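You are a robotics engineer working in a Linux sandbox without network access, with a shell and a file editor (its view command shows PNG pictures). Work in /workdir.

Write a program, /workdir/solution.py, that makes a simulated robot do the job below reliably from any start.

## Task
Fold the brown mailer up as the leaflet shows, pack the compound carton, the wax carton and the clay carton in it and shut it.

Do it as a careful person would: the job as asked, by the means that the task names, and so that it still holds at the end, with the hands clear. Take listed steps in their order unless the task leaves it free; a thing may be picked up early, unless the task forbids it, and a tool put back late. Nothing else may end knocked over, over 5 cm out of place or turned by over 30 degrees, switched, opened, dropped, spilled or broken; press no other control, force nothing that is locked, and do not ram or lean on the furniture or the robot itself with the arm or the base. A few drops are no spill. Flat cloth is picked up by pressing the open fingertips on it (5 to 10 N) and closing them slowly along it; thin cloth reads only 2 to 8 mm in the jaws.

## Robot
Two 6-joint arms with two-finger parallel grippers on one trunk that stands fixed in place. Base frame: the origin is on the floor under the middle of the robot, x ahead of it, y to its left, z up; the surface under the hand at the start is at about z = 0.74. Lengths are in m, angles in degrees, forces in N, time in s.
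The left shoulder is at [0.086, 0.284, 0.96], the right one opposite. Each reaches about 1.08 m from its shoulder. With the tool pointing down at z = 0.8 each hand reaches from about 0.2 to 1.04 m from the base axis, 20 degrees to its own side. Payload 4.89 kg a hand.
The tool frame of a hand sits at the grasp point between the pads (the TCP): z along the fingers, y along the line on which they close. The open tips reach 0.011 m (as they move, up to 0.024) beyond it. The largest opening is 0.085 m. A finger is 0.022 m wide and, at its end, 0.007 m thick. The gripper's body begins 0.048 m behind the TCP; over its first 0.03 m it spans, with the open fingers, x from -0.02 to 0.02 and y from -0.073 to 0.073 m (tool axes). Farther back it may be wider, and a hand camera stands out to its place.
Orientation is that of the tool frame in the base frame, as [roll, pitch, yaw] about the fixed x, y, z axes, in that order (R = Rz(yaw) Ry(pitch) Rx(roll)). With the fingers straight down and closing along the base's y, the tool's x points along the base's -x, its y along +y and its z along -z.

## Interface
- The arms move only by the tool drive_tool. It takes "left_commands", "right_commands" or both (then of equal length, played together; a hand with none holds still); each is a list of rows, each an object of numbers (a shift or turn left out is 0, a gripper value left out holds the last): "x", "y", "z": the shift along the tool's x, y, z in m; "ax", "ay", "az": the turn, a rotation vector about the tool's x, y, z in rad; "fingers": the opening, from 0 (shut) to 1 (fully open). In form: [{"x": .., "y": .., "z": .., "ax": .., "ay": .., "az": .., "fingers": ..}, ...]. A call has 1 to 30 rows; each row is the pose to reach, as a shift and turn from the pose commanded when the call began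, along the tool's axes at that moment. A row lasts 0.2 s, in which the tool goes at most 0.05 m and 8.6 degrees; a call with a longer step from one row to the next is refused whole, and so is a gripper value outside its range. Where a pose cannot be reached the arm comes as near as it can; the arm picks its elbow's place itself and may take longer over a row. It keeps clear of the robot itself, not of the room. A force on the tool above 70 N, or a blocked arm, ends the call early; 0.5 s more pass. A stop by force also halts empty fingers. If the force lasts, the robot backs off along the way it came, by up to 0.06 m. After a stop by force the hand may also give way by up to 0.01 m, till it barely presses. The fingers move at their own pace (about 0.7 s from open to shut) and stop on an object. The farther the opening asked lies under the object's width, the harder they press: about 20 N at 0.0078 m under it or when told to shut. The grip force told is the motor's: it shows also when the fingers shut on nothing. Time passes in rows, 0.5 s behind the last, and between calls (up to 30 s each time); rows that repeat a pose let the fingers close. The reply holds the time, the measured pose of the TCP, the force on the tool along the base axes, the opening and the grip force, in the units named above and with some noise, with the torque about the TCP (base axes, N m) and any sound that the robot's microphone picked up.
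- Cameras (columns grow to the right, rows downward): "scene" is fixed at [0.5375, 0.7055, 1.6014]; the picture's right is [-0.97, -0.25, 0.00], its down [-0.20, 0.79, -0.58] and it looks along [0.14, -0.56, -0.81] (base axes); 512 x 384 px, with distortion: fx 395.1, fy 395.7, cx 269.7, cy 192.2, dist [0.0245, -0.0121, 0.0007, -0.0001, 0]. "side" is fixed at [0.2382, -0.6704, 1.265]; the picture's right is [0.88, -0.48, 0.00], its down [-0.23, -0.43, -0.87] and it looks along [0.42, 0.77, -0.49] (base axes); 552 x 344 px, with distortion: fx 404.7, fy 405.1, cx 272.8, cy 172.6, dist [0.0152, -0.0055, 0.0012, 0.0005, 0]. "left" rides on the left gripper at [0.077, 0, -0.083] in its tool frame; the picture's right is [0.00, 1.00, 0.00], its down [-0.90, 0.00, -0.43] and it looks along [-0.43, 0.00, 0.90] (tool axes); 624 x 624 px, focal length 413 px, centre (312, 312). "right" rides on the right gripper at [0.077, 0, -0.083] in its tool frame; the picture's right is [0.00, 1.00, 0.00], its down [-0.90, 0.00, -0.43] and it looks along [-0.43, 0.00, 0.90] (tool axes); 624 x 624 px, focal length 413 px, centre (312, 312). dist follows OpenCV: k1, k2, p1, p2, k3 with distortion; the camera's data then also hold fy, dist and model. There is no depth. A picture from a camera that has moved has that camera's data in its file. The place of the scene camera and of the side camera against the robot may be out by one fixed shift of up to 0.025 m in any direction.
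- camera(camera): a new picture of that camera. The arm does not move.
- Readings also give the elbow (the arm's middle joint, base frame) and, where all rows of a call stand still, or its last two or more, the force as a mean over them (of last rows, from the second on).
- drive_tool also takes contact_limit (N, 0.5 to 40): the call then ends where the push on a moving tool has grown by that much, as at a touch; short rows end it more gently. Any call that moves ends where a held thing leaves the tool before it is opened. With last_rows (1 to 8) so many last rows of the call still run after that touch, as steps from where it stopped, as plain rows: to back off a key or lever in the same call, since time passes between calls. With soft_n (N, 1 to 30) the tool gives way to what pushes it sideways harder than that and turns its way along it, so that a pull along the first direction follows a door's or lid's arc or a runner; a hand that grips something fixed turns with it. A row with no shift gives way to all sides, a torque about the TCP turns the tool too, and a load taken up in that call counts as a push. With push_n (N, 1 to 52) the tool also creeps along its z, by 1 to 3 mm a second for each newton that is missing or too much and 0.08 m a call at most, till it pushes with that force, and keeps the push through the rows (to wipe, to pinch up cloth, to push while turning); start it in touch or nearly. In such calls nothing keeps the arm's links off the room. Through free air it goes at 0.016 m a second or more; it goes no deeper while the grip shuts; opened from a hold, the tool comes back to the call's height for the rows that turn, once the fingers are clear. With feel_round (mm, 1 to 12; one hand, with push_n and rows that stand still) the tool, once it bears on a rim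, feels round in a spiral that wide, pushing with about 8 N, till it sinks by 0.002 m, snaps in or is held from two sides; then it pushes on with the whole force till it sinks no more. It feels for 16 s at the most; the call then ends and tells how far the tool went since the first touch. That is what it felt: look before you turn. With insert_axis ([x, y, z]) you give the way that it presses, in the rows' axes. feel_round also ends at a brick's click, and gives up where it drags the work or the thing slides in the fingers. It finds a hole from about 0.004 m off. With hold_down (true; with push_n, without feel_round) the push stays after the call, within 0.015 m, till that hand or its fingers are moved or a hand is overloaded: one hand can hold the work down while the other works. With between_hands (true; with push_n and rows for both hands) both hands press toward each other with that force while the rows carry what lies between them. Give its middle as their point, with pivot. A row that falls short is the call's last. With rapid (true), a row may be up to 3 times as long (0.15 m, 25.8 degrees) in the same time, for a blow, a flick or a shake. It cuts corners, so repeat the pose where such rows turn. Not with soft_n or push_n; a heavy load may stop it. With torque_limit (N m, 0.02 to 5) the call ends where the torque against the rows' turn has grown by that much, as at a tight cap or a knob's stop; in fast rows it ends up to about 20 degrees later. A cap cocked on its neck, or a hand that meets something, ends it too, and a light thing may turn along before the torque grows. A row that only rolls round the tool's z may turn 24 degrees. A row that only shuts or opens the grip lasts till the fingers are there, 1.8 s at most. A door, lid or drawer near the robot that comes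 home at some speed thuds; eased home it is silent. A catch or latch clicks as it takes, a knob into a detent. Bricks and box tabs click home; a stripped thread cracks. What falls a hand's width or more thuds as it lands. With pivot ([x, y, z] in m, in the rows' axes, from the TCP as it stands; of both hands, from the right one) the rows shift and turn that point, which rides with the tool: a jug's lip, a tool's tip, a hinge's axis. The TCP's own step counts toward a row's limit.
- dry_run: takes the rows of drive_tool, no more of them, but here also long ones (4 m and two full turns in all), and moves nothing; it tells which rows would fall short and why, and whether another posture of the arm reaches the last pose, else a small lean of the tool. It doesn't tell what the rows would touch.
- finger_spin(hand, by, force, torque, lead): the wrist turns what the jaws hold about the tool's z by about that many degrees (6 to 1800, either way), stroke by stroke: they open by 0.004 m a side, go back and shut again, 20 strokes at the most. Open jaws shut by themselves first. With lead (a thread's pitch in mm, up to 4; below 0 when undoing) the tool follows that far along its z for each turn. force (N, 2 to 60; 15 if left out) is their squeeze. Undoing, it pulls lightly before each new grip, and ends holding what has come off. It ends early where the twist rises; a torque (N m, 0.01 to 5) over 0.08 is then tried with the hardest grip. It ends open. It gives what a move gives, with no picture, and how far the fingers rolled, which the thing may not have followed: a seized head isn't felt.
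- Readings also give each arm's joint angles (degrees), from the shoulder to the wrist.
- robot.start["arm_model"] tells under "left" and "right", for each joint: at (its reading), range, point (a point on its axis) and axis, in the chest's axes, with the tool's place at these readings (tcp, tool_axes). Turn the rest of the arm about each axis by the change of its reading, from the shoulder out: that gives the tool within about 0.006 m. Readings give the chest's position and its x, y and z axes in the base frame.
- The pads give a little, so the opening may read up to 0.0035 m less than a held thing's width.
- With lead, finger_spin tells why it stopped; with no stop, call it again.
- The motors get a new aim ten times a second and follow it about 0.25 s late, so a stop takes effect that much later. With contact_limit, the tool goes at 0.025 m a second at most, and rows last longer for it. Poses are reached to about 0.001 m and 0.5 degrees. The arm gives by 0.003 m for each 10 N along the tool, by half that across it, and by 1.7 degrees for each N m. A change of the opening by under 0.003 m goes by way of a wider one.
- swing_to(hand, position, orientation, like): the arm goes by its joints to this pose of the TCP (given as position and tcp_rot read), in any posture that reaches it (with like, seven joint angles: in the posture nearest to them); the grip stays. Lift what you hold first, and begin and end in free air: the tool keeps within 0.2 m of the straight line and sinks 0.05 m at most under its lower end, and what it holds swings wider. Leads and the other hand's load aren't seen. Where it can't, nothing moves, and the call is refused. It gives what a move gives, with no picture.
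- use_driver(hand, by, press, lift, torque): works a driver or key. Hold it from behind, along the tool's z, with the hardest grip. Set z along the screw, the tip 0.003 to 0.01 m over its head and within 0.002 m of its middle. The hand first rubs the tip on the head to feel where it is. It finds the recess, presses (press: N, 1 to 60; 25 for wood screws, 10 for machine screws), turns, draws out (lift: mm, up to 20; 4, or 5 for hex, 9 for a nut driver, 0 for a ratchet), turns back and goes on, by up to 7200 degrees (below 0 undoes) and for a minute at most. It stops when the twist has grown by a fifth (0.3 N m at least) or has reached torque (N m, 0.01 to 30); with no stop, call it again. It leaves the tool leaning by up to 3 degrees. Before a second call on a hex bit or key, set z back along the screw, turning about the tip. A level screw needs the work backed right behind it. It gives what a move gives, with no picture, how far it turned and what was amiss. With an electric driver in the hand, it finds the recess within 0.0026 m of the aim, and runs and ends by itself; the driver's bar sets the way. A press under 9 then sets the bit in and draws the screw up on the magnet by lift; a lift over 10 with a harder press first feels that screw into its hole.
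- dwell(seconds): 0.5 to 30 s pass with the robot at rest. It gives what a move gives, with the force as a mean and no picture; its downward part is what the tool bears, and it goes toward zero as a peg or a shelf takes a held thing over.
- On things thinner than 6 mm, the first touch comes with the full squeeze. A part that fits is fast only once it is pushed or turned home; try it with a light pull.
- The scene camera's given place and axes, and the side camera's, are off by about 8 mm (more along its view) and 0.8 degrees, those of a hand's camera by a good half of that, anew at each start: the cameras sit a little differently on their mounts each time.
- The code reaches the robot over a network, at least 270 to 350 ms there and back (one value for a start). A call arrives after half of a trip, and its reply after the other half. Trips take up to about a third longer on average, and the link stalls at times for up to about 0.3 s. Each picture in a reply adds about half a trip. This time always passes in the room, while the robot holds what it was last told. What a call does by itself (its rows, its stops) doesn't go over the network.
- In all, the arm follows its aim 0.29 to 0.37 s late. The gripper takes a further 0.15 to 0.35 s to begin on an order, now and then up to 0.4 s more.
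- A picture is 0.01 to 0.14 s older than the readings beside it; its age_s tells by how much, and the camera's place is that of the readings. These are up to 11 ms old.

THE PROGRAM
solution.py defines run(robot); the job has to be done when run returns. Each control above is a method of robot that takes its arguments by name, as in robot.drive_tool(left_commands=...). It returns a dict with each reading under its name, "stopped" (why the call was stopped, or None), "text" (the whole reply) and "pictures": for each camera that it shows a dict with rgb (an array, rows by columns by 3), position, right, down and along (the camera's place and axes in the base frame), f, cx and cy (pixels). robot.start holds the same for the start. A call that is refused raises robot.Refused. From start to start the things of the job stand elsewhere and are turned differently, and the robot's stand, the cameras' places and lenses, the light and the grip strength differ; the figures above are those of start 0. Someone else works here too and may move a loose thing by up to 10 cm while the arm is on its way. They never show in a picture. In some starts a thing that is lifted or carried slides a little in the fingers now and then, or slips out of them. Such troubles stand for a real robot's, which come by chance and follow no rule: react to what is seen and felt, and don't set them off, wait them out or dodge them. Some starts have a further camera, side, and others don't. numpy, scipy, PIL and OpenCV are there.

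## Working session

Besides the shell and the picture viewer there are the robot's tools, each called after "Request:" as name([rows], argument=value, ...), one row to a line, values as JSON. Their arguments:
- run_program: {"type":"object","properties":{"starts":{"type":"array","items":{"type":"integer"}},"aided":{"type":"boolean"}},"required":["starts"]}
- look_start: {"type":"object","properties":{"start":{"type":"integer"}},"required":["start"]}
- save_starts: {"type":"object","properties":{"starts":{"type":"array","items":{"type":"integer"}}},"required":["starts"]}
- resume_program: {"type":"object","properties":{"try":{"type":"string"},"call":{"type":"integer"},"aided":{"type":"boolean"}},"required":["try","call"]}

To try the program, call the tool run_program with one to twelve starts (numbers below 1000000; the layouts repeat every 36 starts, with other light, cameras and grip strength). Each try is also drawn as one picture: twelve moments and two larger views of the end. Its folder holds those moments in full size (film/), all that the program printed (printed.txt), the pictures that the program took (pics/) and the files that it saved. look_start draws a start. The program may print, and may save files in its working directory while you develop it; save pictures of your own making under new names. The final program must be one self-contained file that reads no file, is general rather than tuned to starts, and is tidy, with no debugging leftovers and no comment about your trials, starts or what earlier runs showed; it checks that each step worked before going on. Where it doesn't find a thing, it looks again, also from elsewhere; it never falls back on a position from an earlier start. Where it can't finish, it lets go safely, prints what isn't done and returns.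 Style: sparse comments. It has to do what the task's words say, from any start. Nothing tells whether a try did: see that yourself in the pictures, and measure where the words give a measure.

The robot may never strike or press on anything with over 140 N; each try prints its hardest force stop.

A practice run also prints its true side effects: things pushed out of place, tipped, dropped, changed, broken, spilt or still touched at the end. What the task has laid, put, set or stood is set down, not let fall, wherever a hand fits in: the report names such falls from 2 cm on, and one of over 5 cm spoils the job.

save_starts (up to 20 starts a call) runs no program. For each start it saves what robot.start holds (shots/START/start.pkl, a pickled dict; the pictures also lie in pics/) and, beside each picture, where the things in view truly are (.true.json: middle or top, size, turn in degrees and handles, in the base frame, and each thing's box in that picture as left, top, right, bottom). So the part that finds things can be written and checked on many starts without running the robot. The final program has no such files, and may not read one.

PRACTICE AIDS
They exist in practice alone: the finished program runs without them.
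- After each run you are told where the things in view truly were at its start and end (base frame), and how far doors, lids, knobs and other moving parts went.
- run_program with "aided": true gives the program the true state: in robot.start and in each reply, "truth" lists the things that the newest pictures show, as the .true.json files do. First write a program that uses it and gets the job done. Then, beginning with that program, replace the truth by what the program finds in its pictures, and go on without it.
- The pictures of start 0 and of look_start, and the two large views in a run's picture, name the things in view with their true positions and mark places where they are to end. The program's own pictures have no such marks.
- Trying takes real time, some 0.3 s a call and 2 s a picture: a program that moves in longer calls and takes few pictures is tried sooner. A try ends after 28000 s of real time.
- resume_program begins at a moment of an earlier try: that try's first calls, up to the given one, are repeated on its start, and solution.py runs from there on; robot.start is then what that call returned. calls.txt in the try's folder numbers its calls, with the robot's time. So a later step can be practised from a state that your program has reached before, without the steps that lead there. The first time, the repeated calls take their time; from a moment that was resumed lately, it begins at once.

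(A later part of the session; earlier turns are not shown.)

```bash
cd /workdir/dev; cat fold.py
```

```text
HINGE = np.array([69, 76.5])
PERCH = 170, -50, 250, 0, 15
BESIDE = 235, -20, 160, -30, 35


def upright(deg):
    """The (y, z) direction that leans so far toward the mailer's front."""
    return np.array([-sin(deg), cos(deg)])


def inner_finger(x, z, lean, opening):
    return x + opening / 2 * cos(lean), -10, z - opening / 2 * sin(lean), 0, lean, 0, opening


def raising(a):
    r = np.interp(a, (4, 25, 45), (138, 112, 102))
    return inner_finger(108.2 + r * cos(a) + 6 * sin(a), r * sin(a) - cos(a), np.interp(a, (40, 90), (45, 40)), np.interp(a, (45, 85), (0, 64)))


def over(place, z, opening, y=0):
    """The hand above a carton, with the jaws across it."""
    return Frame(place.origin, wrap(place.yaw, 180) - 90, place.origin[2])(1, 0, y, z, 0, 0, -6, opening)


def between(start, goal, k):
    """A stage of the blank's way, on which it reaches no farther from the robot than at either end."""
    def far(yaw):
        return (OUTLINE @ turn2(yaw)[0]).max()
    yaw = start.yaw + k * wrap(goal.yaw - start.yaw)
    x, y = (1 - k) * (start.origin[:2] + (far(start.yaw), 0)) + k * (goal.origin[:2] + (far(goal.yaw), 0))
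    return Frame((x - far(yaw), y), yaw, TABLE)


class Folder:
    """The hands' work on the mailer, in its frame `box`."""

    def __init__(self, robot):
        self.arms = Arms(robot)
        self.box, self.angles, self.holder = None, {}, None

    def log(self, *a, **k):
        pass

    def go(self, s, *points, **options):
        return self.arms.go(s, *(self.box(s, *p) for p in points), **options)

    def both(self, paths, **options):
        return self.arms.move({s: [self.box(s, *p) for p in points] for s, points in paths.items()}, **options)

    def tip(self, s):
        return self.box.local(self.arms.tip(s), s)

    def force(self, s):
        return self.box.unturn(self.arms.force(s), s)

    def touch_down(self, s, depth, step=1.5):
        if self.arms.go(s, self.arms.moved(s, [0, 0, -depth]), step=step, contact_limit=3):
            raise Failed('the finger found nothing to touch')

    def press(self, s, newtons, touch=True):
        """Hold the card down from just above it. The arm gives outward under load, so draw it in meanwhile."""
        arms = self.arms
        if touch:
            self.touch_down(s, 22, 2)
        start = arms.tip(s)
        inward = ARM_BASE[s] - start[:2]
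        ramp = [arms.moved(s, np.r_[inward / np.linalg.norm(inward) * .12 * newtons * k, 0]) for k in (0, .2, .45, .65, .8, .9, 1)]
        arms.go(s, *ramp, wait=3, push_n=newtons, along=[0, 0, -1], hold_down=True)
        self.holder = s, start[:2], self.box.origin[:2].copy(), newtons
        self.follow()

    def follow(self):
        s, start, origin, _ = self.holder
        self.box.origin[:2] = origin + self.arms.tip(s)[:2] - start

    def ease(self, s, newtons, rise):
        arms = self.arms
        outward = arms.tip(s)[:2] - ARM_BASE[s]
        eased = np.r_[outward / np.linalg.norm(outward) * .12 * newtons, .45 * newtons]
        arms.go(s, arms.moved(s, eased / 2), arms.moved(s, eased), arms.moved(s, eased + [0, 0, rise]), wait=2)

    def release(self):
        self.follow()
        (s, _, _, newtons), self.holder = self.holder, None
        self.ease(s, newtons, 15)

    def let_go(self):
        """Take the holding hand off the mailer and up to its perch."""
        if self.holder:
            s = self.holder[0]
            w = self.arms.aim[s]
            if w[6] < 20 and self.tip(s)[0] > 95:
                self.arms.go(s, np.r_[w[:6], 26], wait=2)
            self.release()
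            self.arms.go(s, self.arms.moved(s, [0, 0, TABLE + 140 - self.arms.aim[s][2]]))
            self.go(s, PERCH)

    def lift_edge(self, s, edge, normal, hinge, pose, newtons, marks, lean=0):
        """Press a finger's side on a panel's cut edge and carry the edge up round its crease by friction."""
        edge, normal, arm = np.array(edge, float), np.array(normal, float), np.subtract(edge, hinge)
        arms, radius = self.arms, np.linalg.norm(arm)
        outward = arm / radius
        self.go(s, (*edge - normal * 14, 9, *pose), wait=2)
        self.touch_down(s, 12)
        self.follow()
        z = self.tip(s)[2]
        self.go(s, (*edge - normal * 14, z + 3, *pose), (*edge + normal * 20, z + 3, *pose), (*edge + normal * 20, z - 2.5, *pose), wait=2)
        self.go(s, (*edge + normal * 15, z - 2.9, *pose), wait=6, push_n=newtons, along=-self.box.vector((*normal, 0), s))
        self.log('edge')

        def radial(a):
            return self.box.vector((*outward * cos(a), sin(a)), s)

        def facing(a):
            return radial(a) if normal @ outward else self.box.vector((*normal, 0), s)

        reached = 0
        for a, b in zip((0, *marks), marks):
            arc = [arms.moved(s, radius * (radial(t) - radial(a)), -lean * (t - a) * radial(0)[:2]) for t in np.linspace(a, b, 7)[1:]]
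            arms.go(s, *arc, wait=2, push_n=newtons, along=-facing((a + b) / 2))
            self.log(f'lift{b:.0f}')
            if np.linalg.norm(arms.tip(s) - arc[-1][:3]) > 7:
                break
            reached = b
        arms.go(s, *(arms.moved(s, radius * (radial(b - d) - radial(b)) + off * facing(b - d)) for d, off in ((b / 8, 2), (b / 4, 6), (b / 2.5, 25))), wait=1)
        return reached

    def slide(self, goal):
        """Press lightly on the blank with both hands and take it toward the goal."""
        arms, start = self.arms, self.box
        mean = start.yaw + wrap(goal.yaw - start.yaw) / 2
        across = turn2(-90 - mean) @ [125, 0]

        def spot(frame, s, z):
            w = frame(1, *s * across + (0, 25), z)
            w[3:6] = wrap(frame.yaw - mean), 0, -12 * s
            return w
        arms.move({s: [spot(start, s, 60), spot(start, s, 10)] for s in HAND}, wait=2)
        for s in HAND:
            self.touch_down(s, 16, 2)
        z = {s: self.tip(s)[2] - 6 for s in HAND}
        arms.move({s: [spot(start, s, z[s])] for s in HAND}, wait=2)
        self.log('pressed')
        way = [between(start, goal, k) for k in np.linspace(0, 1, 7)[1:]]
        arms.move({s: [spot(frame, s, z[s]) for frame in way] for s in HAND}, step=5, wait=2)
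        self.box = goal
        self.log('slid')
        arms.move({s: [spot(goal, s, 10), spot(goal, s, 60)] for s in HAND})

    def hold(self, s, newtons, *points):
        """Come down along the waypoints and press at the last. False if something is in the way."""
        self.go(s, *points[:-1], wait=1)
        if not self.go(s, points[-1], contact_limit=6):
            return False
        self.press(s, newtons)
        self.log('hold', 1)
        return True

    def lift(self, s, least, *edge):
        if not any(self.lift_edge(s, *edge) >= least for _ in range(3)):
            raise Failed('a panel would not come up')
        self.log('lifted', 1)

    def front_wall(self):
        if self.angles['front'] < 25:
            self.go(1, (40, -165, 60, 0))
            self.lift(1, 60, (40, -144), (0, -1), (40, -69), (0,), 11, (20, 40, 60, 80))

        def at(a):
            return 40, -69 - 62 * cos(a) - 11 * sin(a), 1.5 + 62 * sin(a) - 7 * cos(a), 0, np.interp(a, (60, 110), (0, 20)), -25
        self.go(1, (40, -168, 25, 0, 0, -25), (40, -158, 9, 0, 0, -25), at(16), *map(at, (30, 45, 60, 75, 90, 105, 120, 135)), step=15, wait=2)
        self.log('f135', 1)
        for a in 145, 155:
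            self.go(1, at(a), step=5, wait=3)
            self.log(f'f{a}')
        self.go(1, *map(at, (130, 100)), (50, -120, 70, 0, 20, -10), step=20, wait=1)
        self.log('done', 1)
        self.go(1, (110, -120, 130, 0, 20, -10))

    def lift_lid(self):
        self.go(1, (125, 200, 130, 70, 12), (115, 296, 30, 90, 0, -8))
        self.lift(1, 44, (92, 292), (1, 0), (92, 69), (90, 0, -8), 8, (22, 44, 62), .4)
        self.go(1, (190, 200, 180, 70, 15))

    def back_wall(self):
        """Get a finger under the tuck, swing the lid up with it and fold the back wall far over."""
        def at(a, r, x, lx=12, ly=15, spin=0):
            return x, 69 + r * cos(a) + 12 * sin(a), r * sin(a) - 8 * cos(a), spin, lx, ly

        def peg(a, x=None):
            return at(a, 232, x or np.interp(a, (25, 70), (80, 70)), 40, np.interp(a, (40, 100), (0, 15)), 90)
        self.go(1, (230, 100, 200, 45, 30), (190, 250, 130, 90, 40, -5), peg(20, 135), peg(6, 135), peg(6), *map(peg, range(15, 101, 8)), wait=1)
        self.log('b100', 1)
        self.go(1, *map(peg, range(90, 29, -12)))
        self.log('rest')
        self.release()
        self.go(-1, (40, -8, 125, 0, 15, -15, 70))
        if not self.hold(-1, 45, (230, 0, 130, 90, 18, 0, 70), (225, 0, 40, 90, 18, 0, 70), (225, 0, 12, 90, 18, 0, 70)):
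            raise Failed('the side flap could not be held')
        self.go(1, *map(peg, range(40, 113, 9)), at(122, 200, 50, 30, 18, 60), at(124, 150, 20, 18, 18, 30))
        self.log('b115', 1)
        self.go(1, at(126, 110, -10), at(128, 64, -30), step=25, wait=2)
        self.log('slid', 1)
        for a in 145, 156:
            self.go(1, at(a, 64, -30), step=5, wait=3)
            self.log(f'b{a}')
        self.go(1, at(128, 64, -30), at(122, 150, 20, 18, 18), at(115, 215, 60, 35, 18), at(95, 232, 70, 40, 15), at(72, 232, 80, 40, 10), at(70, 220, 190, 40, 10), (225, 150, 150, 0, 40, 10), (235, -30, 200, 0, 30), step=35)
        self.log('done', 1)

    def hold_base(self, s):
        return self.hold(s, 40, (60, -5, 140, 90, 15), (45, -5, 90, 90, 15), (45, -5, 12, 90, 15))

    def ears(self, s):
        def at(end, a):
            ly = np.interp(a, (0, 45, 90, 155), (22, 0, -3, -10) if end > 0 else (-24, -6, 0, 4))
            return 105 + 45 * cos(a) + 8 * sin(a), end * (73 - 45 * sin(a) + 8 * cos(a)), 30, -90, 59, ly
        self.go(s, BESIDE)
        for end in 1, -1:
            if self.angles[HAND[s] + (' back ear' if end > 0 else ' front ear')] > 52:
                continue
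            self.follow()
            self.go(s, (225, end * 110, 90, -90, 59, end * 10), (180, end * 122, 35, *at(end, -30)[3:]), *(at(end, a) for a in range(-30, 100, 15)), step=25, wait=2)
            self.log('e90', 1)
            self.go(s, *(at(end, a) for a in (105, 120, 135, 145, 158)), wait=3)
            self.log('e160', 1)
            self.go(s, *(at(end, a) for a in (135, 110, 85, 65)), (200, end * 20, 50, -90, 59, 0), wait=1)
            self.log('ear', 1)
        self.go(s, BESIDE)

    def hold_ears(self, s):
        """Draw the front and back wall upright by the top edges of their ears, and hold the mailer down there."""
        self.go(s, (113, 0, 130, 90, 0, 0, 85), (113, 0, 90, 90, 0, 0, 85), wait=3)
        for opening, low in (50, 65), (62, 68):
            self.go(s, (113, 0, 88, 90, 0, 0, 85), wait=2)
            self.touch_down(s, 26, 2)
            self.log('ears')
            z = self.tip(s)[2] - 3
            self.go(s, *((113 - inward, 0, z + (low - z) * k, 90, 0, 0, 85 + (opening - 85) * k) for k, inward in ((0, 0), (.4, 0), (.55, 6), (.7, 12), (1, 12))), wait=3)
            self.log('drawn', 1)
            if opening == 50:
                self.go(s, (101, 0, 88, 90, 0, 0, opening))
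        self.press(s, 25, False)
        self.log('hold', 2)
        return True

    def side_flap(self, s):
        """Lift the flap's end, get a finger under it and crease the outer wall."""
        def at(a):
            r = np.interp(a, (4, 25, 45), (138, 112, 108))
            return 108.2 + r * cos(a) + 6 * sin(a), -10, r * sin(a) - cos(a), 0, 45
        if self.angles[HAND[s] + ' outer'] + self.angles[HAND[s] + ' inner'] < 20:
            self.go(s, (250, 0, 90, -60, 30), (250, 0, 30, -90))
            self.lift(s, 50, (264.5, 0), (1, 0), (186.6, 0), (-90,), 8, (25, 50, 75))
        else:
            self.go(s, (295, -10, 170, 0, 30))
        self.go(s, (295, -10, 50, -20, 35), (285, -10, 9, 0, 45), *map(at, range(4, 117, 7)), step=20, wait=3)
        self.log('o90', 1)
        self.go(s, *map(at, range(105, 30, -10)), (240, -10, 60, 0, 45), (250, -10, 170, 0, 25))
        self.log('back', 1)

    def side_wall(self, s):
        def rolling(a):
            lean, r = np.interp(a, (0, 90, 135, 180), (40, 32, 15, 0)), np.interp(a, (0, 60, 90, 180), (27, 46, 50, 46))
            off = np.interp(a, (0, 60), (8, 1.5))
            x, z = np.interp(a, (90, 120), (108.2, 101.3)) - r * sin(a) + off * cos(a), 75 + r * cos(a) + off * sin(a)
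            return inner_finger(x, z, lean, 64 if a < 90 else (110.5 - x) / cos(lean))
        self.go(s, (255, -10, 170, 0, 30), (250, -10, 45, 0, 45))
        self.go(s, *map(raising, range(36, 91, 9)), step=20, wait=2)
        self.log('o90', 1)
        for aa in (15, 30, 45, 60, 75, 90), (100, 110, 120, 130), (140, 150, 160), (170, 180):
            self.go(s, *map(rolling, aa), step=6, wait=2)
            self.log(f'r{aa[-1]}', 1)
        self.let_go()
        self.seat_tabs(s)

    def seat_tabs(self, s):
        """With the jaws loosely round the double wall, press its top down with the palm till both tabs click."""
        arms = self.arms
        arms.clicks = 0
        self.go(s, (105, -10, 14, 0, 0, 0, 7.5), step=4, wait=2)
        self.log('down')
        for opening in 7.5, 4, 8, 11.5, 7, 1, 8.5:
            arms.go(s, np.r_[arms.aim[s][:6], opening], wait=9, push_n=52, along=[0, 0, -1])
            self.log('pushed', 1)
            if arms.clicks < 2:
                arms.go(s, arms.moved(s, [0, 0, -4]), step=1.5, wait=3)
                self.log('more', 1)
            if arms.clicks >= 2:
                break
        arms.go(s, arms.aim[s], wait=6, push_n=25, along=[0, 0, -1], hold_down=True)
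        self.box.origin += self.box.vector((self.tip(s)[0] - 105, 0, 0), s)
        self.holder = s, arms.tip(s)[:2], self.box.origin[:2].copy(), 25
        self.log('seated', 2)
        if arms.clicks < 2:
            raise Failed('the tabs did not click home')

    def grasp(self, s, place, size):
        arms, width = self.arms, size[1]
        arms.go(s, over(place, 60, width + 20), over(place, 28, width + 20), wait=1)
        if arms.go(s, over(place, 7, width + 20), step=5, contact_limit=6):
            arms.go(s, over(place, 4.5, width), grip=0, wait=4)
            self.log('grasp')
            if abs(arms.gap(s) - width) < 5:
                return True
            arms.go(s, over(place, 6, width + 20), wait=2)
        arms.go(s, over(place, 60, width + 20))
        return False

    def carry(self, s, *points, **options):
        """False if the carton met something or was lost."""
        return self.arms.go(s, *points, grip=0, carrying=True, **options) and self.arms.gap(s) > points[-1][6] - 8

    def set_down(self, s, place, width):
        """Lower the carton till it stands and let go; False, and no letting go, if it is stopped on the way."""
        self.carry(s, over(place, 25, width), step=5, contact_limit=5)
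        if self.arms.tip(s)[2] < place.origin[2] + 29:
            self.carry(s, over(place, 1, width), step=3, contact_limit=4)
        z = self.arms.tip(s)[2] - place.origin[2]
        self.log('set', 1)
        if z > 15 and self.arms.gap(s) > width - 8:
            return False
        self.arms.go(s, over(place, z + 1, width + 7), wait=2)
        self.arms.go(s, over(place, max(z, 37), width + 7), step=15)
        return True

    def push_aside(self, s, start, end, width):
        """Push a carton along the base with shut fingers."""
        side = np.sign(end)
        near, far = (s * (x - side * (width / 2 + 14)) for x in (start - 6 * side, end))
        self.go(s, (near, 3, 130, 0, 0, -6), (near, 3, 40, 0, 0, -6), wait=1)
        if self.go(s, (near, 3, 9, 0, 0, -6), step=6, contact_limit=6):
            self.go(s, (far, 3, 9, 0, 0, -6), step=6, wait=2)
            self.log('aside', 1)
        back = self.tip(s)[0] - 6 * s * side
        self.go(s, (back, 3, 14, 0, 0, -6), (back, 3, 40, 0, 0, -6), (back, -5, 130, 0, 0, -6))

    def hold_wall(self, s):
        return self.hold(s, 40, (140, -35, 150, 90, 14, 0, 54), (110, -31, 110, 90, 14, 0, 54), (107, -31, 92, 90, 14, 0, 54))

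    def wing(self, s):
        """Sweep a wing round with one finger, then pinch it flat against the lid so that it stays square."""
        def at(a):
            pad = 69 - 46 * sin(a) + 1.5 * cos(a) + np.interp(a, (70, 100), (7, 0))
            opening = np.interp(a, (70, 90, 130, 160), (50, 96 - pad, 90 - pad, 71.4 - pad))
            return 102.7 + 46 * cos(a) + 1.5 * sin(a), pad + opening / 2, 128, 90, 59, 0, opening
        self.go(s, (250, 20, 190, 45, 40, 0, 50), (225, 135, 170, 90, 59, 0, 50), *map(at, range(-40, 91, 10)), step=30, wait=1)
        self.log('w90', 1)
        self.go(s, *map(at, (100, 110, 120, 130, 140, 150, 164)), wait=5)
        self.log('w160', 1)
        self.go(s, *map(at, (150, 135, 120, 105, 90, 75)), (200, 50, 170, 90, 59, 0, 52), (230, -20, 200, 45, 30, 0, 52))
        self.log('wing', 1)

    def tuck(self, s):
        """Bend the tuck forward in the jaws, no farther than needed: its spring is what keeps the lid shut."""
        def at(lid, bend, opening=0):
            return 10, *HINGE + 134.5 * upright(lid) + 30 * upright(lid + bend), 90, 0, -lid - bend, opening
        self.go(s, (150, 0, 300, 90, 0, 0, 70), (10, 72, 295, 90, 0, 0, 70), at(-1, 1, 70), wait=1)
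        self.go(s, at(0, 0), wait=4)
        self.log('grip', 1)
        self.go(s, *(at(-18 * k, 95 * k) for k in np.linspace(0, 1, 15)), wait=2)
        self.log('bent', 1)
        self.go(s, at(-10, 75), at(0, 58), at(8, 49), at(10, 48), at(3, 48, 30), at(1, 48, 60), wait=1)
        self.arms.go(s, self.arms.moved(s, self.box.vector((0, *50 * upright(48)))))
        self.log('tuck', 1)

    def shut(self, s):
        """One finger bends the tuck in past the front wall while the other closes the lid. The other hand backs the mailer."""
        def on_lid(lid, r):
            return HINGE + r * upright(lid) + 1.5 * upright(lid - 90)

        def on_tuck(lid, tuck):
            return HINGE + 134.5 * upright(lid) + np.interp(lid, (30, 55), (44, 41)) * upright(lid + tuck) + 1.5 * upright(lid + tuck - 90)

        def leading(lid, tuck, rise=0):
            return 0, *on_tuck(lid, tuck) + (35, rise), 90, 0, 0, 70

        def steering(lid, tuck):
            a, b = on_lid(lid, 98), on_tuck(lid, tuck)
            return 0, *(a + b) / 2 + (np.interp(tuck, (85, 105), (0, 3)), 0), 90, 0, np.degrees(np.arctan2(b[1] - a[1], a[0] - b[0])), np.linalg.norm(b - a)

        def closing(lid, lean, opening):
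            return 0, *on_lid(lid, 98) + opening / 2 * upright(90 - lean), 90, 0, lean, opening
        self.go(-s, (200, -20, 140, 90, 40))
        self.go(s, (150, -20, 290, 90, 0, 0, 70), (0, 0, 290, 90, 0, 0, 70), leading(0, 45, 50), leading(0, 45, 20), wait=1)
        self.go(s, *(leading(a, t) for a, t in ((0, 50), (0, 60), (1, 70), (5, 77), (15, 80), (25, 82), (36, 85))), step=8, wait=1)
        self.log('l40', 1)
        self.go(-s, (230, 60, 130, 90, 50, 20), (160, 115, 70, 90, 50, 20), (0, 105, 55, 90, 50, 20))
        self.go(-s, (0, 82, 55, 90, 50, 20), step=8, wait=1)
        self.log('fence', 1)
        self.go(s, *(steering(a, t) for a, t in ((38, 92), (41, 102), (45, 109), (50, 112))), step=6, wait=2)
        self.log('l55', 1)
        self.go(s, *(steering(a, np.interp(a, (60, 68), (112, 106))) for a in range(52, 69, 2)), wait=2)
        self.log('l70', 1)
        self.go(s, closing(69, -12, 60), closing(70, 3, 70), closing(72, 12, 70), wait=1)
        self.log('l73', 1)
        self.go(s, *(closing(a, 12, 70) for a in range(75, 94, 2)), wait=3)
        self.log('l91', 1)
        self.go(-s, (0, 105, 60, 90, 50, 20), (200, 110, 130, 90, 40, 10), PERCH)
        self.arms.go(s, self.arms.moved(s, [0, 0, 60]))
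        self.log('shut', 2)

    def press_lid(self, s):
        """Push the lid's front edge home; true if it is down on the walls."""
        self.go(s, (0, -52, 140, 90), (0, -52, 90, 90), step=15, wait=1)
        self.arms.go(s, self.arms.aim[s], wait=14, push_n=9, along=[0, 0, -1])
        z = self.tip(s)[2]
        self.log('pressed', 2)
        self.go(s, (0, -52, 140, 90), PERCH)
        return z < 81
```

```bash
cd /workdir/dev; cat job.py; cat aid.py realaid.py nil.py
```

```text
ROOM = Frame((0, 0), -90, TABLE)
HIGH = 230, 430, 550, 0, 0, -12
FACING = 150, -120, 270, 0, 10, -28
BERTHS = {'compound': (-32, -64), 'wax': (32, 57), 'clay': (-7, -7)}


class Job(Folder):
    def __init__(self, robot):
        super().__init__(robot)
        self.mounts = {s: np.zeros(6) for s in HAND}
        self.angles = dict.fromkeys(list(PANELS)[1:], 0)
        self.slack, self.cartons = {}, {}
        self.goal = self.room = None

    def view(self, s):
        return View(self.arms.picture(HAND[s]), self.mounts[s])

    def views_from(self, point):
        self.arms.move({s: [ROOM(s, *point)] for s in HAND}, wait=2)
        return [self.view(s) for s in HAND]

    def spot_cartons(self, views, names):
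        for name in names:
            found = [f for view in views for f in view.cartons(name)]
            if found:
                self.cartons[name] = min(found, key=lambda f: f[0])[1]
            else:
                self.cartons.pop(name, None)

    def survey(self):
        """Find the blank, the cartons and the free table, and calibrate the hand cameras on the blank."""
        high = self.views_from(HIGH)
        views = high + self.views_from((160, 600, 330, 90))
        self.arms.move({s: [ROOM(s, 200, 600, 330, 0, 10)] for s in HAND})
        views += self.views_from((150, 600, 330, -90, 25))
        pose, _, share = fit_mailer(views, find_blank(views), reaches=(20, 14, 7, 4, 3), mounts=list(self.mounts.values()))
        if share < .6:
            return False
        self.box = Frame(pose, pose[2], TABLE)
        self.spot_cartons(views, CARTONS)
        edge = table_edge(views)
        self.goal = Frame((np.clip(edge + 160, 545, 645), 0), -90, TABLE)
        known = distance_to(footprint(pose) + sum(patch(place, CARTONS[name]) for name, place in self.cartons.items())) < 30
        self.room = np.minimum(distance_to(~(bare_table(high) | known) & (GRID[..., 0] > edge + 25)), GRID[..., 0] - edge + 25)
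        self.log('survey')
        return len(self.cartons) == len(CARTONS)

    def find_carton(self, name):
        """Look at a carton from close by; if it is not where it was, search the table. Gives the hand that looked."""
        for attempt in range(6):
            if name in self.cartons:
                place = self.cartons[name]
                s = 1 if place.origin[1] < self.goal.origin[1] else -1
                self.clear_way(s, place)
                for z, y in (190, 5), (190, 65), (300, -20):
                    self.arms.go(s, over(place, z, 0, y), wait=2)
                    self.spot_cartons([self.view(s)], [name])
                    if name in self.cartons:
                        break
                if name in self.cartons:
                    self.log('carton ' + name)
                    if z < 300 and np.linalg.norm(self.cartons[name].origin - place.origin) < 30:
                        return s
                    continue
                self.arms.go(s, self.box(s, *PERCH) if self.angles['back'] else ROOM(s, *HIGH))
            self.spot_cartons(self.views_from((230 + 40 * attempt, 430 + 30 * attempt, 550 - 25 * attempt, 0, 0, -12)), [name])
        raise Failed(f'the {name} carton is not to be seen')

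    def clear_way(self, s, place):
        """Bring the hand to a carton's side of the table without passing over the mailer."""
        if not self.angles['back']:
            self.arms.go(-s, ROOM(-s, 330, 520, 300))
        elif self.tip(s)[0] < 270:
            self.go(s, (290, -30, 230))

    def pick(self, name):
        for _ in range(4):
            s = self.find_carton(name)
            if self.grasp(s, self.cartons[name], CARTONS[name]):
                return s
        raise Failed(f'the {name} carton could not be gripped')

    def move_carton(self, s, name, place):
        """Take the gripped carton low over the table to that place."""
        width = CARTONS[name][1]
        if self.carry(s, over(self.cartons[name], 30, width), step=15) and self.carry(s, over(place, 30, width), step=25, wait=1):
            self.cartons[name] = place
        self.put_down(s, name)

    def put_down(self, s, name):
        x, y, z, spin = self.arms.measured(s)[:4]
        self.cartons[name] = Frame((x, y), spin, TABLE)
        if not self.set_down(s, self.cartons[name], CARTONS[name][1]):
            raise Failed(f'the {name} carton could not be set down')
        self.arms.go(s, over(self.cartons[name], 190, 0))

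    def clear_table(self):
        """Set aside the cartons that lie where the blank or the hands will go."""
        for _ in range(8):
            needed = patch(Frame(self.goal.point((0, 10, 0)), self.goal.yaw, TABLE), (720, 240))
            for k in np.linspace(0, 1, 13):
                needed |= footprint(between(self.box, self.goal, k).pose)
            margin = distance_to(needed)
            patches = {name: patch(place, CARTONS[name]) for name, place in self.cartons.items()}
            name = min(patches, key=lambda name: margin[patches[name] > 0].min())
            if margin[patches[name] > 0].min() > 15:
                return
            s, (length, width, _) = self.pick(name), CARTONS[name]
            others = distance_to(sum(p for other, p in patches.items() if other != name))
            reach = 900 - np.linalg.norm(GRID - ARM_BASE[s], axis=2)
            spare = np.minimum.reduce([margin - 30, others - 45, self.room - 70, reach, -s * GRID[..., 1] - 100])
            spare = cv2.erode(spare.astype(np.float32), np.ones((length // 4 | 1, width // 4 | 1)))
            score = np.minimum(spare, 10) - .02 * np.linalg.norm(GRID - self.cartons[name].origin[:2], axis=2)
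            best = np.unravel_index(score.argmax(), score.shape)
            self.log(f'park {name} {GRID[best]} spare {spare[best]:.0f}')
            self.move_carton(s, name, Frame(GRID[best], 0, TABLE))
        raise Failed('there is no room to fold in')

    def square_up(self):
        """Slide the blank, stroke by stroke, till it lies square before the robot with the lid away from it."""
        for _ in range(12):
            off = np.linalg.norm(self.goal.origin - self.box.origin), abs(wrap(self.goal.yaw - self.box.yaw))
            if off[0] < 12 and off[1] < 3:
                return
            self.clear_table()
            self.arms.move({s: [ROOM(s, 170 - s * self.box.origin[1], self.box.origin[0], 200, 0, 12)] for s in HAND})
            self.slide(between(self.box, self.goal, min(1.25, 1 / (off[0] / 150 + off[1] / 45))))
            self.arms.move({s: [ROOM(s, 170 - s * self.box.origin[1], self.box.origin[0] - 30, 330, 0, 10)] for s in HAND}, wait=2)
            views = [self.view(s) for s in HAND]
            if not self.locate(views):
                raise Failed('the blank is not to be seen')
        raise Failed('the blank would not slide')

    def locate(self, views, bent=()):
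        """Bring the mailer's place and its creases' angles up to date. `bent` names creases just worked on."""
        if self.holder:
            self.follow()
        for wide in False, True:
            pose, angles = search_pose(views, self.box.pose, self.angles) if wide else self.box.pose, dict(self.angles)
            for name in bent:
                angles[name] = search_angle(views, pose, angles, name)
            pose, angles, share = fit_mailer(views, pose, angles, self.slack, (24, 14, 7, 4))
            if share > .55:
                self.place_box(pose)
                self.angles = angles
                return True
        return False

    def place_box(self, pose):
        if self.holder:
            self.holder[2][:] += pose[:2] - self.box.origin[:2]
        self.box = Frame(pose, pose[2], TABLE)

    def expect(self, angles, slack=8):
        self.angles.update(angles)
        self.slack.update(dict.fromkeys(angles, slack))

    def look(self, s, bent=(), first=PERCH):
        views = []
        for point in first, (200, -20, 330, 0, 20), (120, -90, 300, 0, 8, -10):
            self.go(s, point, wait=2)
            views.append(self.view(s))
            if self.locate(views, bent):
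                return
        raise Failed('the mailer is not to be seen')

    def take_hold(self, s, how):
        """Change the holding hand, with a look before and after."""
        for _ in range(3):
            self.let_go()
            self.look(-s)
            aimed = self.box.origin.copy()
            if how(s):
                self.look(-s)
                if np.linalg.norm(self.box.origin - aimed) < 12:
                    return
            else:
                self.arms.go(s, self.arms.moved(s, [0, 0, 100]))
                self.go(s, PERCH)
        raise Failed('the mailer could not be held')

    def bend(self, s, how, wanted, first=PERCH):
        """Work creases till they stay at about the wanted angles."""
        for _ in range(3):
            how()
            self.expect(wanted)
            self.look(s, list(wanted), first)
            if all(self.angles[name] > .65 * angle for name, angle in wanted.items()):
                return
        raise Failed(' and '.join(wanted) + ' would not stay bent')

    def lay_out(self):
        if not any(self.survey() for _ in range(3)):
            raise Failed('the mailer and the three cartons are not all to be seen')
        self.clear_table()
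        self.square_up()
        self.both({s: [PERCH] for s in HAND})

    def raise_back(self):
        self.take_hold(-1, lambda s: self.hold(s, 50, *((10, -8, z, 0, 0, -15, 80) for z in (130, 40, 12))))
        if self.angles['back'] < 12:
            self.bend(1, self.lift_lid, {'back': 20})
        self.back_wall()

    def fold(self):
        self.take_hold(-1, lambda s: self.hold(s, 45, (-10, 45, 25, 0, 25, 5), (-10, 45, 12, 0, 25, 5)))
        self.expect({'left front ear': -10, 'right front ear': -10})
        self.bend(1, self.front_wall, {'front': 82})
        self.expect({'left back ear': -6, 'right back ear': -6, 'lid': 0, 'tuck': 0})
        self.bend(1, self.raise_back, {'back': 78})
        for s in HAND:
            self.take_hold(-s, self.hold_base)
            self.bend(s, lambda: self.ears(s), {HAND[s] + ' front ear': 80, HAND[s] + ' back ear': 80})
        for s in -1, 1:
            if s == 1:
                self.take_hold(-s, self.hold_base)
            self.expect({HAND[s] + ' top': 0}, 4)
            self.bend(s, lambda: self.side_flap(s), {HAND[s] + ' outer': 45, HAND[s] + ' inner': 33})
        self.let_go()
        self.look(1)
        self.hold_ears(-1)
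        self.expect({'front': 92, 'back': 92, **{name: 90 for name in PANELS if name.endswith('ear')}}, 4)
        for s in HAND:
            self.look(s)
            self.side_wall(s)
            self.expect({HAND[s] + ' outer': 90, HAND[s] + ' top': 92, HAND[s] + ' inner': 87}, 1)
        self.let_go()

    def find_inside(self, s, name):
        """The carton's x, y and turn in the mailer, or None."""
        for y in 0, -30, 25:
            self.go(s, (0, y - 10, 210, 0, 0, -6), wait=2)
            found = self.view(s).cartons(name, TABLE + 3)
            if found:
                self.cartons[name] = place = found[0][1]
                x, y, _ = self.box.local(place.origin)
                self.log(f'inside {name} {x:.0f} {y:.0f} {wrap(place.yaw - self.box.yaw - 90, 180):.0f}')
                return (x, y, wrap(place.yaw - self.box.yaw - 90, 180)) if abs(x) < 100 and abs(y) < 70 else None

    def bring(self, name, berth):
        """Fetch a carton from the table and stand it in the mailer."""
        width = CARTONS[name][1]
        s = self.pick(name)
        self.look(-s)
        outside = [self.box(s, x, -10, z, 0, 0, -6, width) for x, z in ((290, 30), (215, 30), (215, 100))]
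        if self.carry(s, over(self.cartons[name], 30, width), step=15) and self.carry(s, *outside, over(berth(), 97, width), step=25, wait=2):
            if self.set_down(s, berth(), width):
                self.arms.go(s, over(berth(), 130, width + 7))
                return s
            self.carry(s, over(berth(), 97, width), *outside[::-1], step=25)
        if self.arms.gap(s) > width - 8:
            self.put_down(s, name)
        self.arms.go(s, self.arms.moved(s, [0, 0, TABLE + 200 - self.arms.aim[s][2]]))
        return s

    def pack(self):
        self.look(1)
        for name, (first, last) in BERTHS.items():
            length, width, _ = CARTONS[name]

            def berth():
                return Frame(self.box.point((first, 3, 0)), self.box.yaw + 90, TABLE + 3)
            inside = None
            for _ in range(5):
                if not inside:
                    s = self.bring(name, berth)
                elif self.grasp(s, self.cartons[name], CARTONS[name]) and self.carry(s, over(self.cartons[name], 12, width), over(berth(), 12, width), step=6):
                    self.set_down(s, berth(), width)
                if self.tip(s)[0] > 130:
                    self.go(s, (230, -30, 210))
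                inside = self.find_inside(s, name)
                if inside and abs(inside[0] - first) < 10 and abs(inside[1] - 3) < 63 - length / 2 and abs(inside[2]) < 12:
                    break
            else:
                raise Failed(f'the {name} carton does not lie in its place')
            if first != last:
                self.push_aside(s, inside[0], last, width)
            self.go(s, PERCH)

    def close(self):
        for s in HAND:
            self.take_hold(-s, self.hold_wall)
            self.bend(s, lambda: self.wing(s), {HAND[s] + ' wing': 88}, FACING)
            self.go(s, PERCH)
        self.bend(-1, lambda: self.tuck(-1), {'tuck': 46}, FACING)
        self.go(-1, PERCH)
        self.let_go()
        self.look(1)
        self.shut(-1)
        self.expect({'lid': 90, 'tuck': 90}, 3)
        self.look(1)
        if not any(self.press_lid(-1) for _ in range(2)):
            raise Failed('the lid does not go down')
        self.look(1)

    def give_up(self):
        for s in HAND:
            name = min(CARTONS, key=lambda name: abs(CARTONS[name][1] - self.arms.gap(s)))
            if self.arms.asked[s] == 0 and self.arms.gap(s) > 25:
                self.put_down(s, name)
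        self.let_go()
        for s in HAND:
            self.arms.go(s, self.arms.moved(s, [0, 0, max(0, TABLE + 200 - self.arms.aim[s][2])]), contact_limit=15)


def run(robot):
    job = Job(robot)
    steps = [('laying the blank out', job.lay_out), ('folding', job.fold), ('packing', job.pack), ('shutting', job.close)]
    try:
        while steps:
            steps[0][1]()
            steps.pop(0)
    except (Failed, robot.Refused) as why:
        print(f"Not done: {', '.join(name for name, _ in steps)} ({why}).")
        try:
            job.give_up()
        except (Failed, robot.Refused) as why:
            print(f'The hands are not clear: {why}.')

np.set_printoptions(precision=1, suppress=True, linewidth=200)
SHORT = {'front wall': 'F', 'back wall': 'B', 'lid': 'Lid', 'tuck flap': 'Tk', 'left front ear': 'lfe', 'right front ear': 'rfe', 'left back ear': 'lbe', 'right back ear': 'rbe',
         'left outer wall': 'lO', 'right outer wall': 'rO', 'left wall top': 'lT', 'right wall top': 'rT', 'left inner wall': 'lI', 'right inner wall': 'rI', 'left lid wing': 'lW', 'right lid wing': 'rW'}
def things(r):
    t = r.get('truth') or []
    if isinstance(t, dict): t = t['things']
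    return {x['name']: x for x in t}
def true_frame(r, name='brown mailer'):
    m = things(r)[name]; return Frame(np.array(m['centre']) * 1000, m['yaw'], 740)
SEEN = {}; FINE = False
say = print
def log(self, tag, snap=0, **kw):
    g, B = self.arms, self.box
    r = g.last; T = things(r)
    s = f"{r['time_s']:5.0f} {tag:8s}"
    for h in (-1, 1):
        if self.holder and self.holder[0] == h and tag != 'hold': continue
        s += f" {HAND[h][0]}({' '.join(f'{v:.1f}' if i == 2 else f'{v:.0f}' for i, v in enumerate(B.local(g.tip(h))))}) f({' '.join(f'{v:.1f}' for v in B.unturn(g.force(h)))})" + (f' g{g.gap(h):.1f}' if g.gap(h) > 2 else '') if np.linalg.norm(g.force(h)) > .9 or B.local(g.tip(h))[2] < 150 else ''
    now = {v: round(T['brown mailer ' + k]['now'], 1 if FINE else None) for k, v in SHORT.items() if 'brown mailer ' + k in T}
    s += ' | ' + ' '.join(f'{k}{v}' for k, v in now.items() if SEEN.get(k, 0) != v); SEEN.update(now)
    m = T.get('brown mailer')
    if m and B: s += f" | off {B.local(np.array(m['centre']) * 1000)[:2].round()} {wrap(m['yaw'] - B.yaw):.0f}" + (f" tilt{m['tilt']}" if m['tilt'] else '')
    s += ''.join(f' {k}={v}' for k, v in r.items() if 'sound' in k or 'heard' in k)
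    if r['stopped'] and 'as much as' not in r['stopped']: s += ' STOP ' + r['stopped'][:60]
    if type(g.robot).__name__ == 'Sim':
        s += '  T ' + ' '.join(f"{k.replace(' ', '')}={max(v):.0f}" for k, v in g.robot.touched.items() if not k.endswith('base')); g.robot.touched = {}
        if snap: g.robot.snap(tag, **kw)
    elif snap > 1: g.picture('scene')
    say(s)
Folder.log = log
LONG = {'front': 'F', 'back': 'B', 'lid': 'Lid', 'tuck': 'Tk', **{f'{h} {n}': h[0] + k for h in ('left', 'right') for n, k in (('front ear', 'fe'), ('back ear', 'be'), ('outer', 'O'), ('top', 'T'), ('inner', 'I'), ('wing', 'W'))}}
def is_sim(j): return type(j.arms.robot).__name__ == 'Sim'
def true_angles(j):
    T = things(j.arms.last); now = dict(SEEN); now.update({v: T['brown mailer ' + k]['now'] for k, v in SHORT.items() if 'brown mailer ' + k in T})
    return {n: now.get(k, 0) for n, k in LONG.items()}
def guarded(f):
    def g(robot):
        try: f(robot)
        except Exception as e:
            import traceback; print('EXC', repr(e)[:300], [(t.name, t.lineno) for t in traceback.extract_tb(e.__traceback__)][2:])
    return g
run = guarded(run)
import pickle, time
def say(s):
    with open('log.txt', 'a') as f: f.write(s + '\n')
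HELP = True
REC, NPIC, SHARE = [], [0], []
def counted(self, s, f=Job.view):
    v = f(self, s); v.n = NPIC[0]; NPIC[0] += 1; v.side = s; return v
Job.view = counted
def noted(*a, f=fit_mailer, **k):
    r = f(*a, **k); SHARE.append(round(float(r[2]), 2)); return r
fit_mailer = noted
def logged_locate(self, views, bent=(), f=Job.locate):
    if self.holder: self.follow()
    rec = dict(n=[v.n for v in views], side=[v.side for v in views], pose=self.box.pose, angles=dict(self.angles), slack=dict(self.slack), bent=list(bent), mounts=self.mounts, time=self.arms.last['time_s'])
    SHARE.clear(); t0 = time.process_time(); ok = f(self, views, bent)
    if things(self.arms.last).get('brown mailer'):
        t, A = true_frame(self.arms.last), true_angles(self); rec.update(true=t.pose, true_angles=A)
        e = np.r_[t.local(self.box.origin)[:2], wrap(self.box.yaw - t.yaw)]; e0 = np.r_[t.local(np.r_[rec['pose'][:2], 0])[:2], wrap(rec['pose'][2] - t.yaw)]
        wrong = {LONG[n]: (round(self.angles[n]), round(A[n])) for n in A if n in bent or abs(self.angles[n] - A[n]) > 12}
        bad = not ok or np.abs(e[:2]).max() > 3.5 or abs(e[2]) > 1.8
        say(f"{rec['time']:5.0f} LOOK {rec['n']} {SHARE} {time.process_time() - t0:.1f}s prior {e0} err {e} {wrong or ''} {'BAD' * int(bad)}")
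        if HELP:
            if bad: self.place_box(t.pose); ok = True
            self.angles.update({n: A[n] for n in A if abs(self.angles[n] - A[n]) > 12})
    else: say(f"{rec['time']:5.0f} LOOK {rec['n']} {SHARE} {self.box.pose} { {LONG[n]: round(self.angles[n]) for n in bent} or ''}")
    REC.append(rec); pickle.dump(REC, open('looks.pkl', 'wb'))
    return ok
Job.locate = logged_locate
def logged_spot(self, views, names, f=Job.spot_cartons):
    f(self, views, names); T = things(self.arms.last); s = ''
    for n in names:
        c = self.cartons.get(n)
        if c and n + ' carton' in T: t = true_frame(self.arms.last, n + ' carton'); s += f' {n} {c.pose} err {np.r_[c.origin[:2] - t.origin[:2], wrap(c.yaw - t.yaw, 180)]}'
        else: s += f' {n} {c and c.pose}'
    say(f"{self.arms.last['time_s']:5.0f} SPOT {[v.n for v in views]}{s}")
Job.spot_cartons = logged_spot
def logged_move(self, paths, f=Arms.move, **k):
    r = f(self, paths, **k)
    if self.last['stopped'] and 'as much as' not in self.last['stopped'] and not k.get('contact_limit'): say(f"      stop {self.last['stopped'][:90]}")
    if self.last.get('heard'): say(f"      heard {self.last['heard']}")
    return r
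Arms.move = logged_move
```

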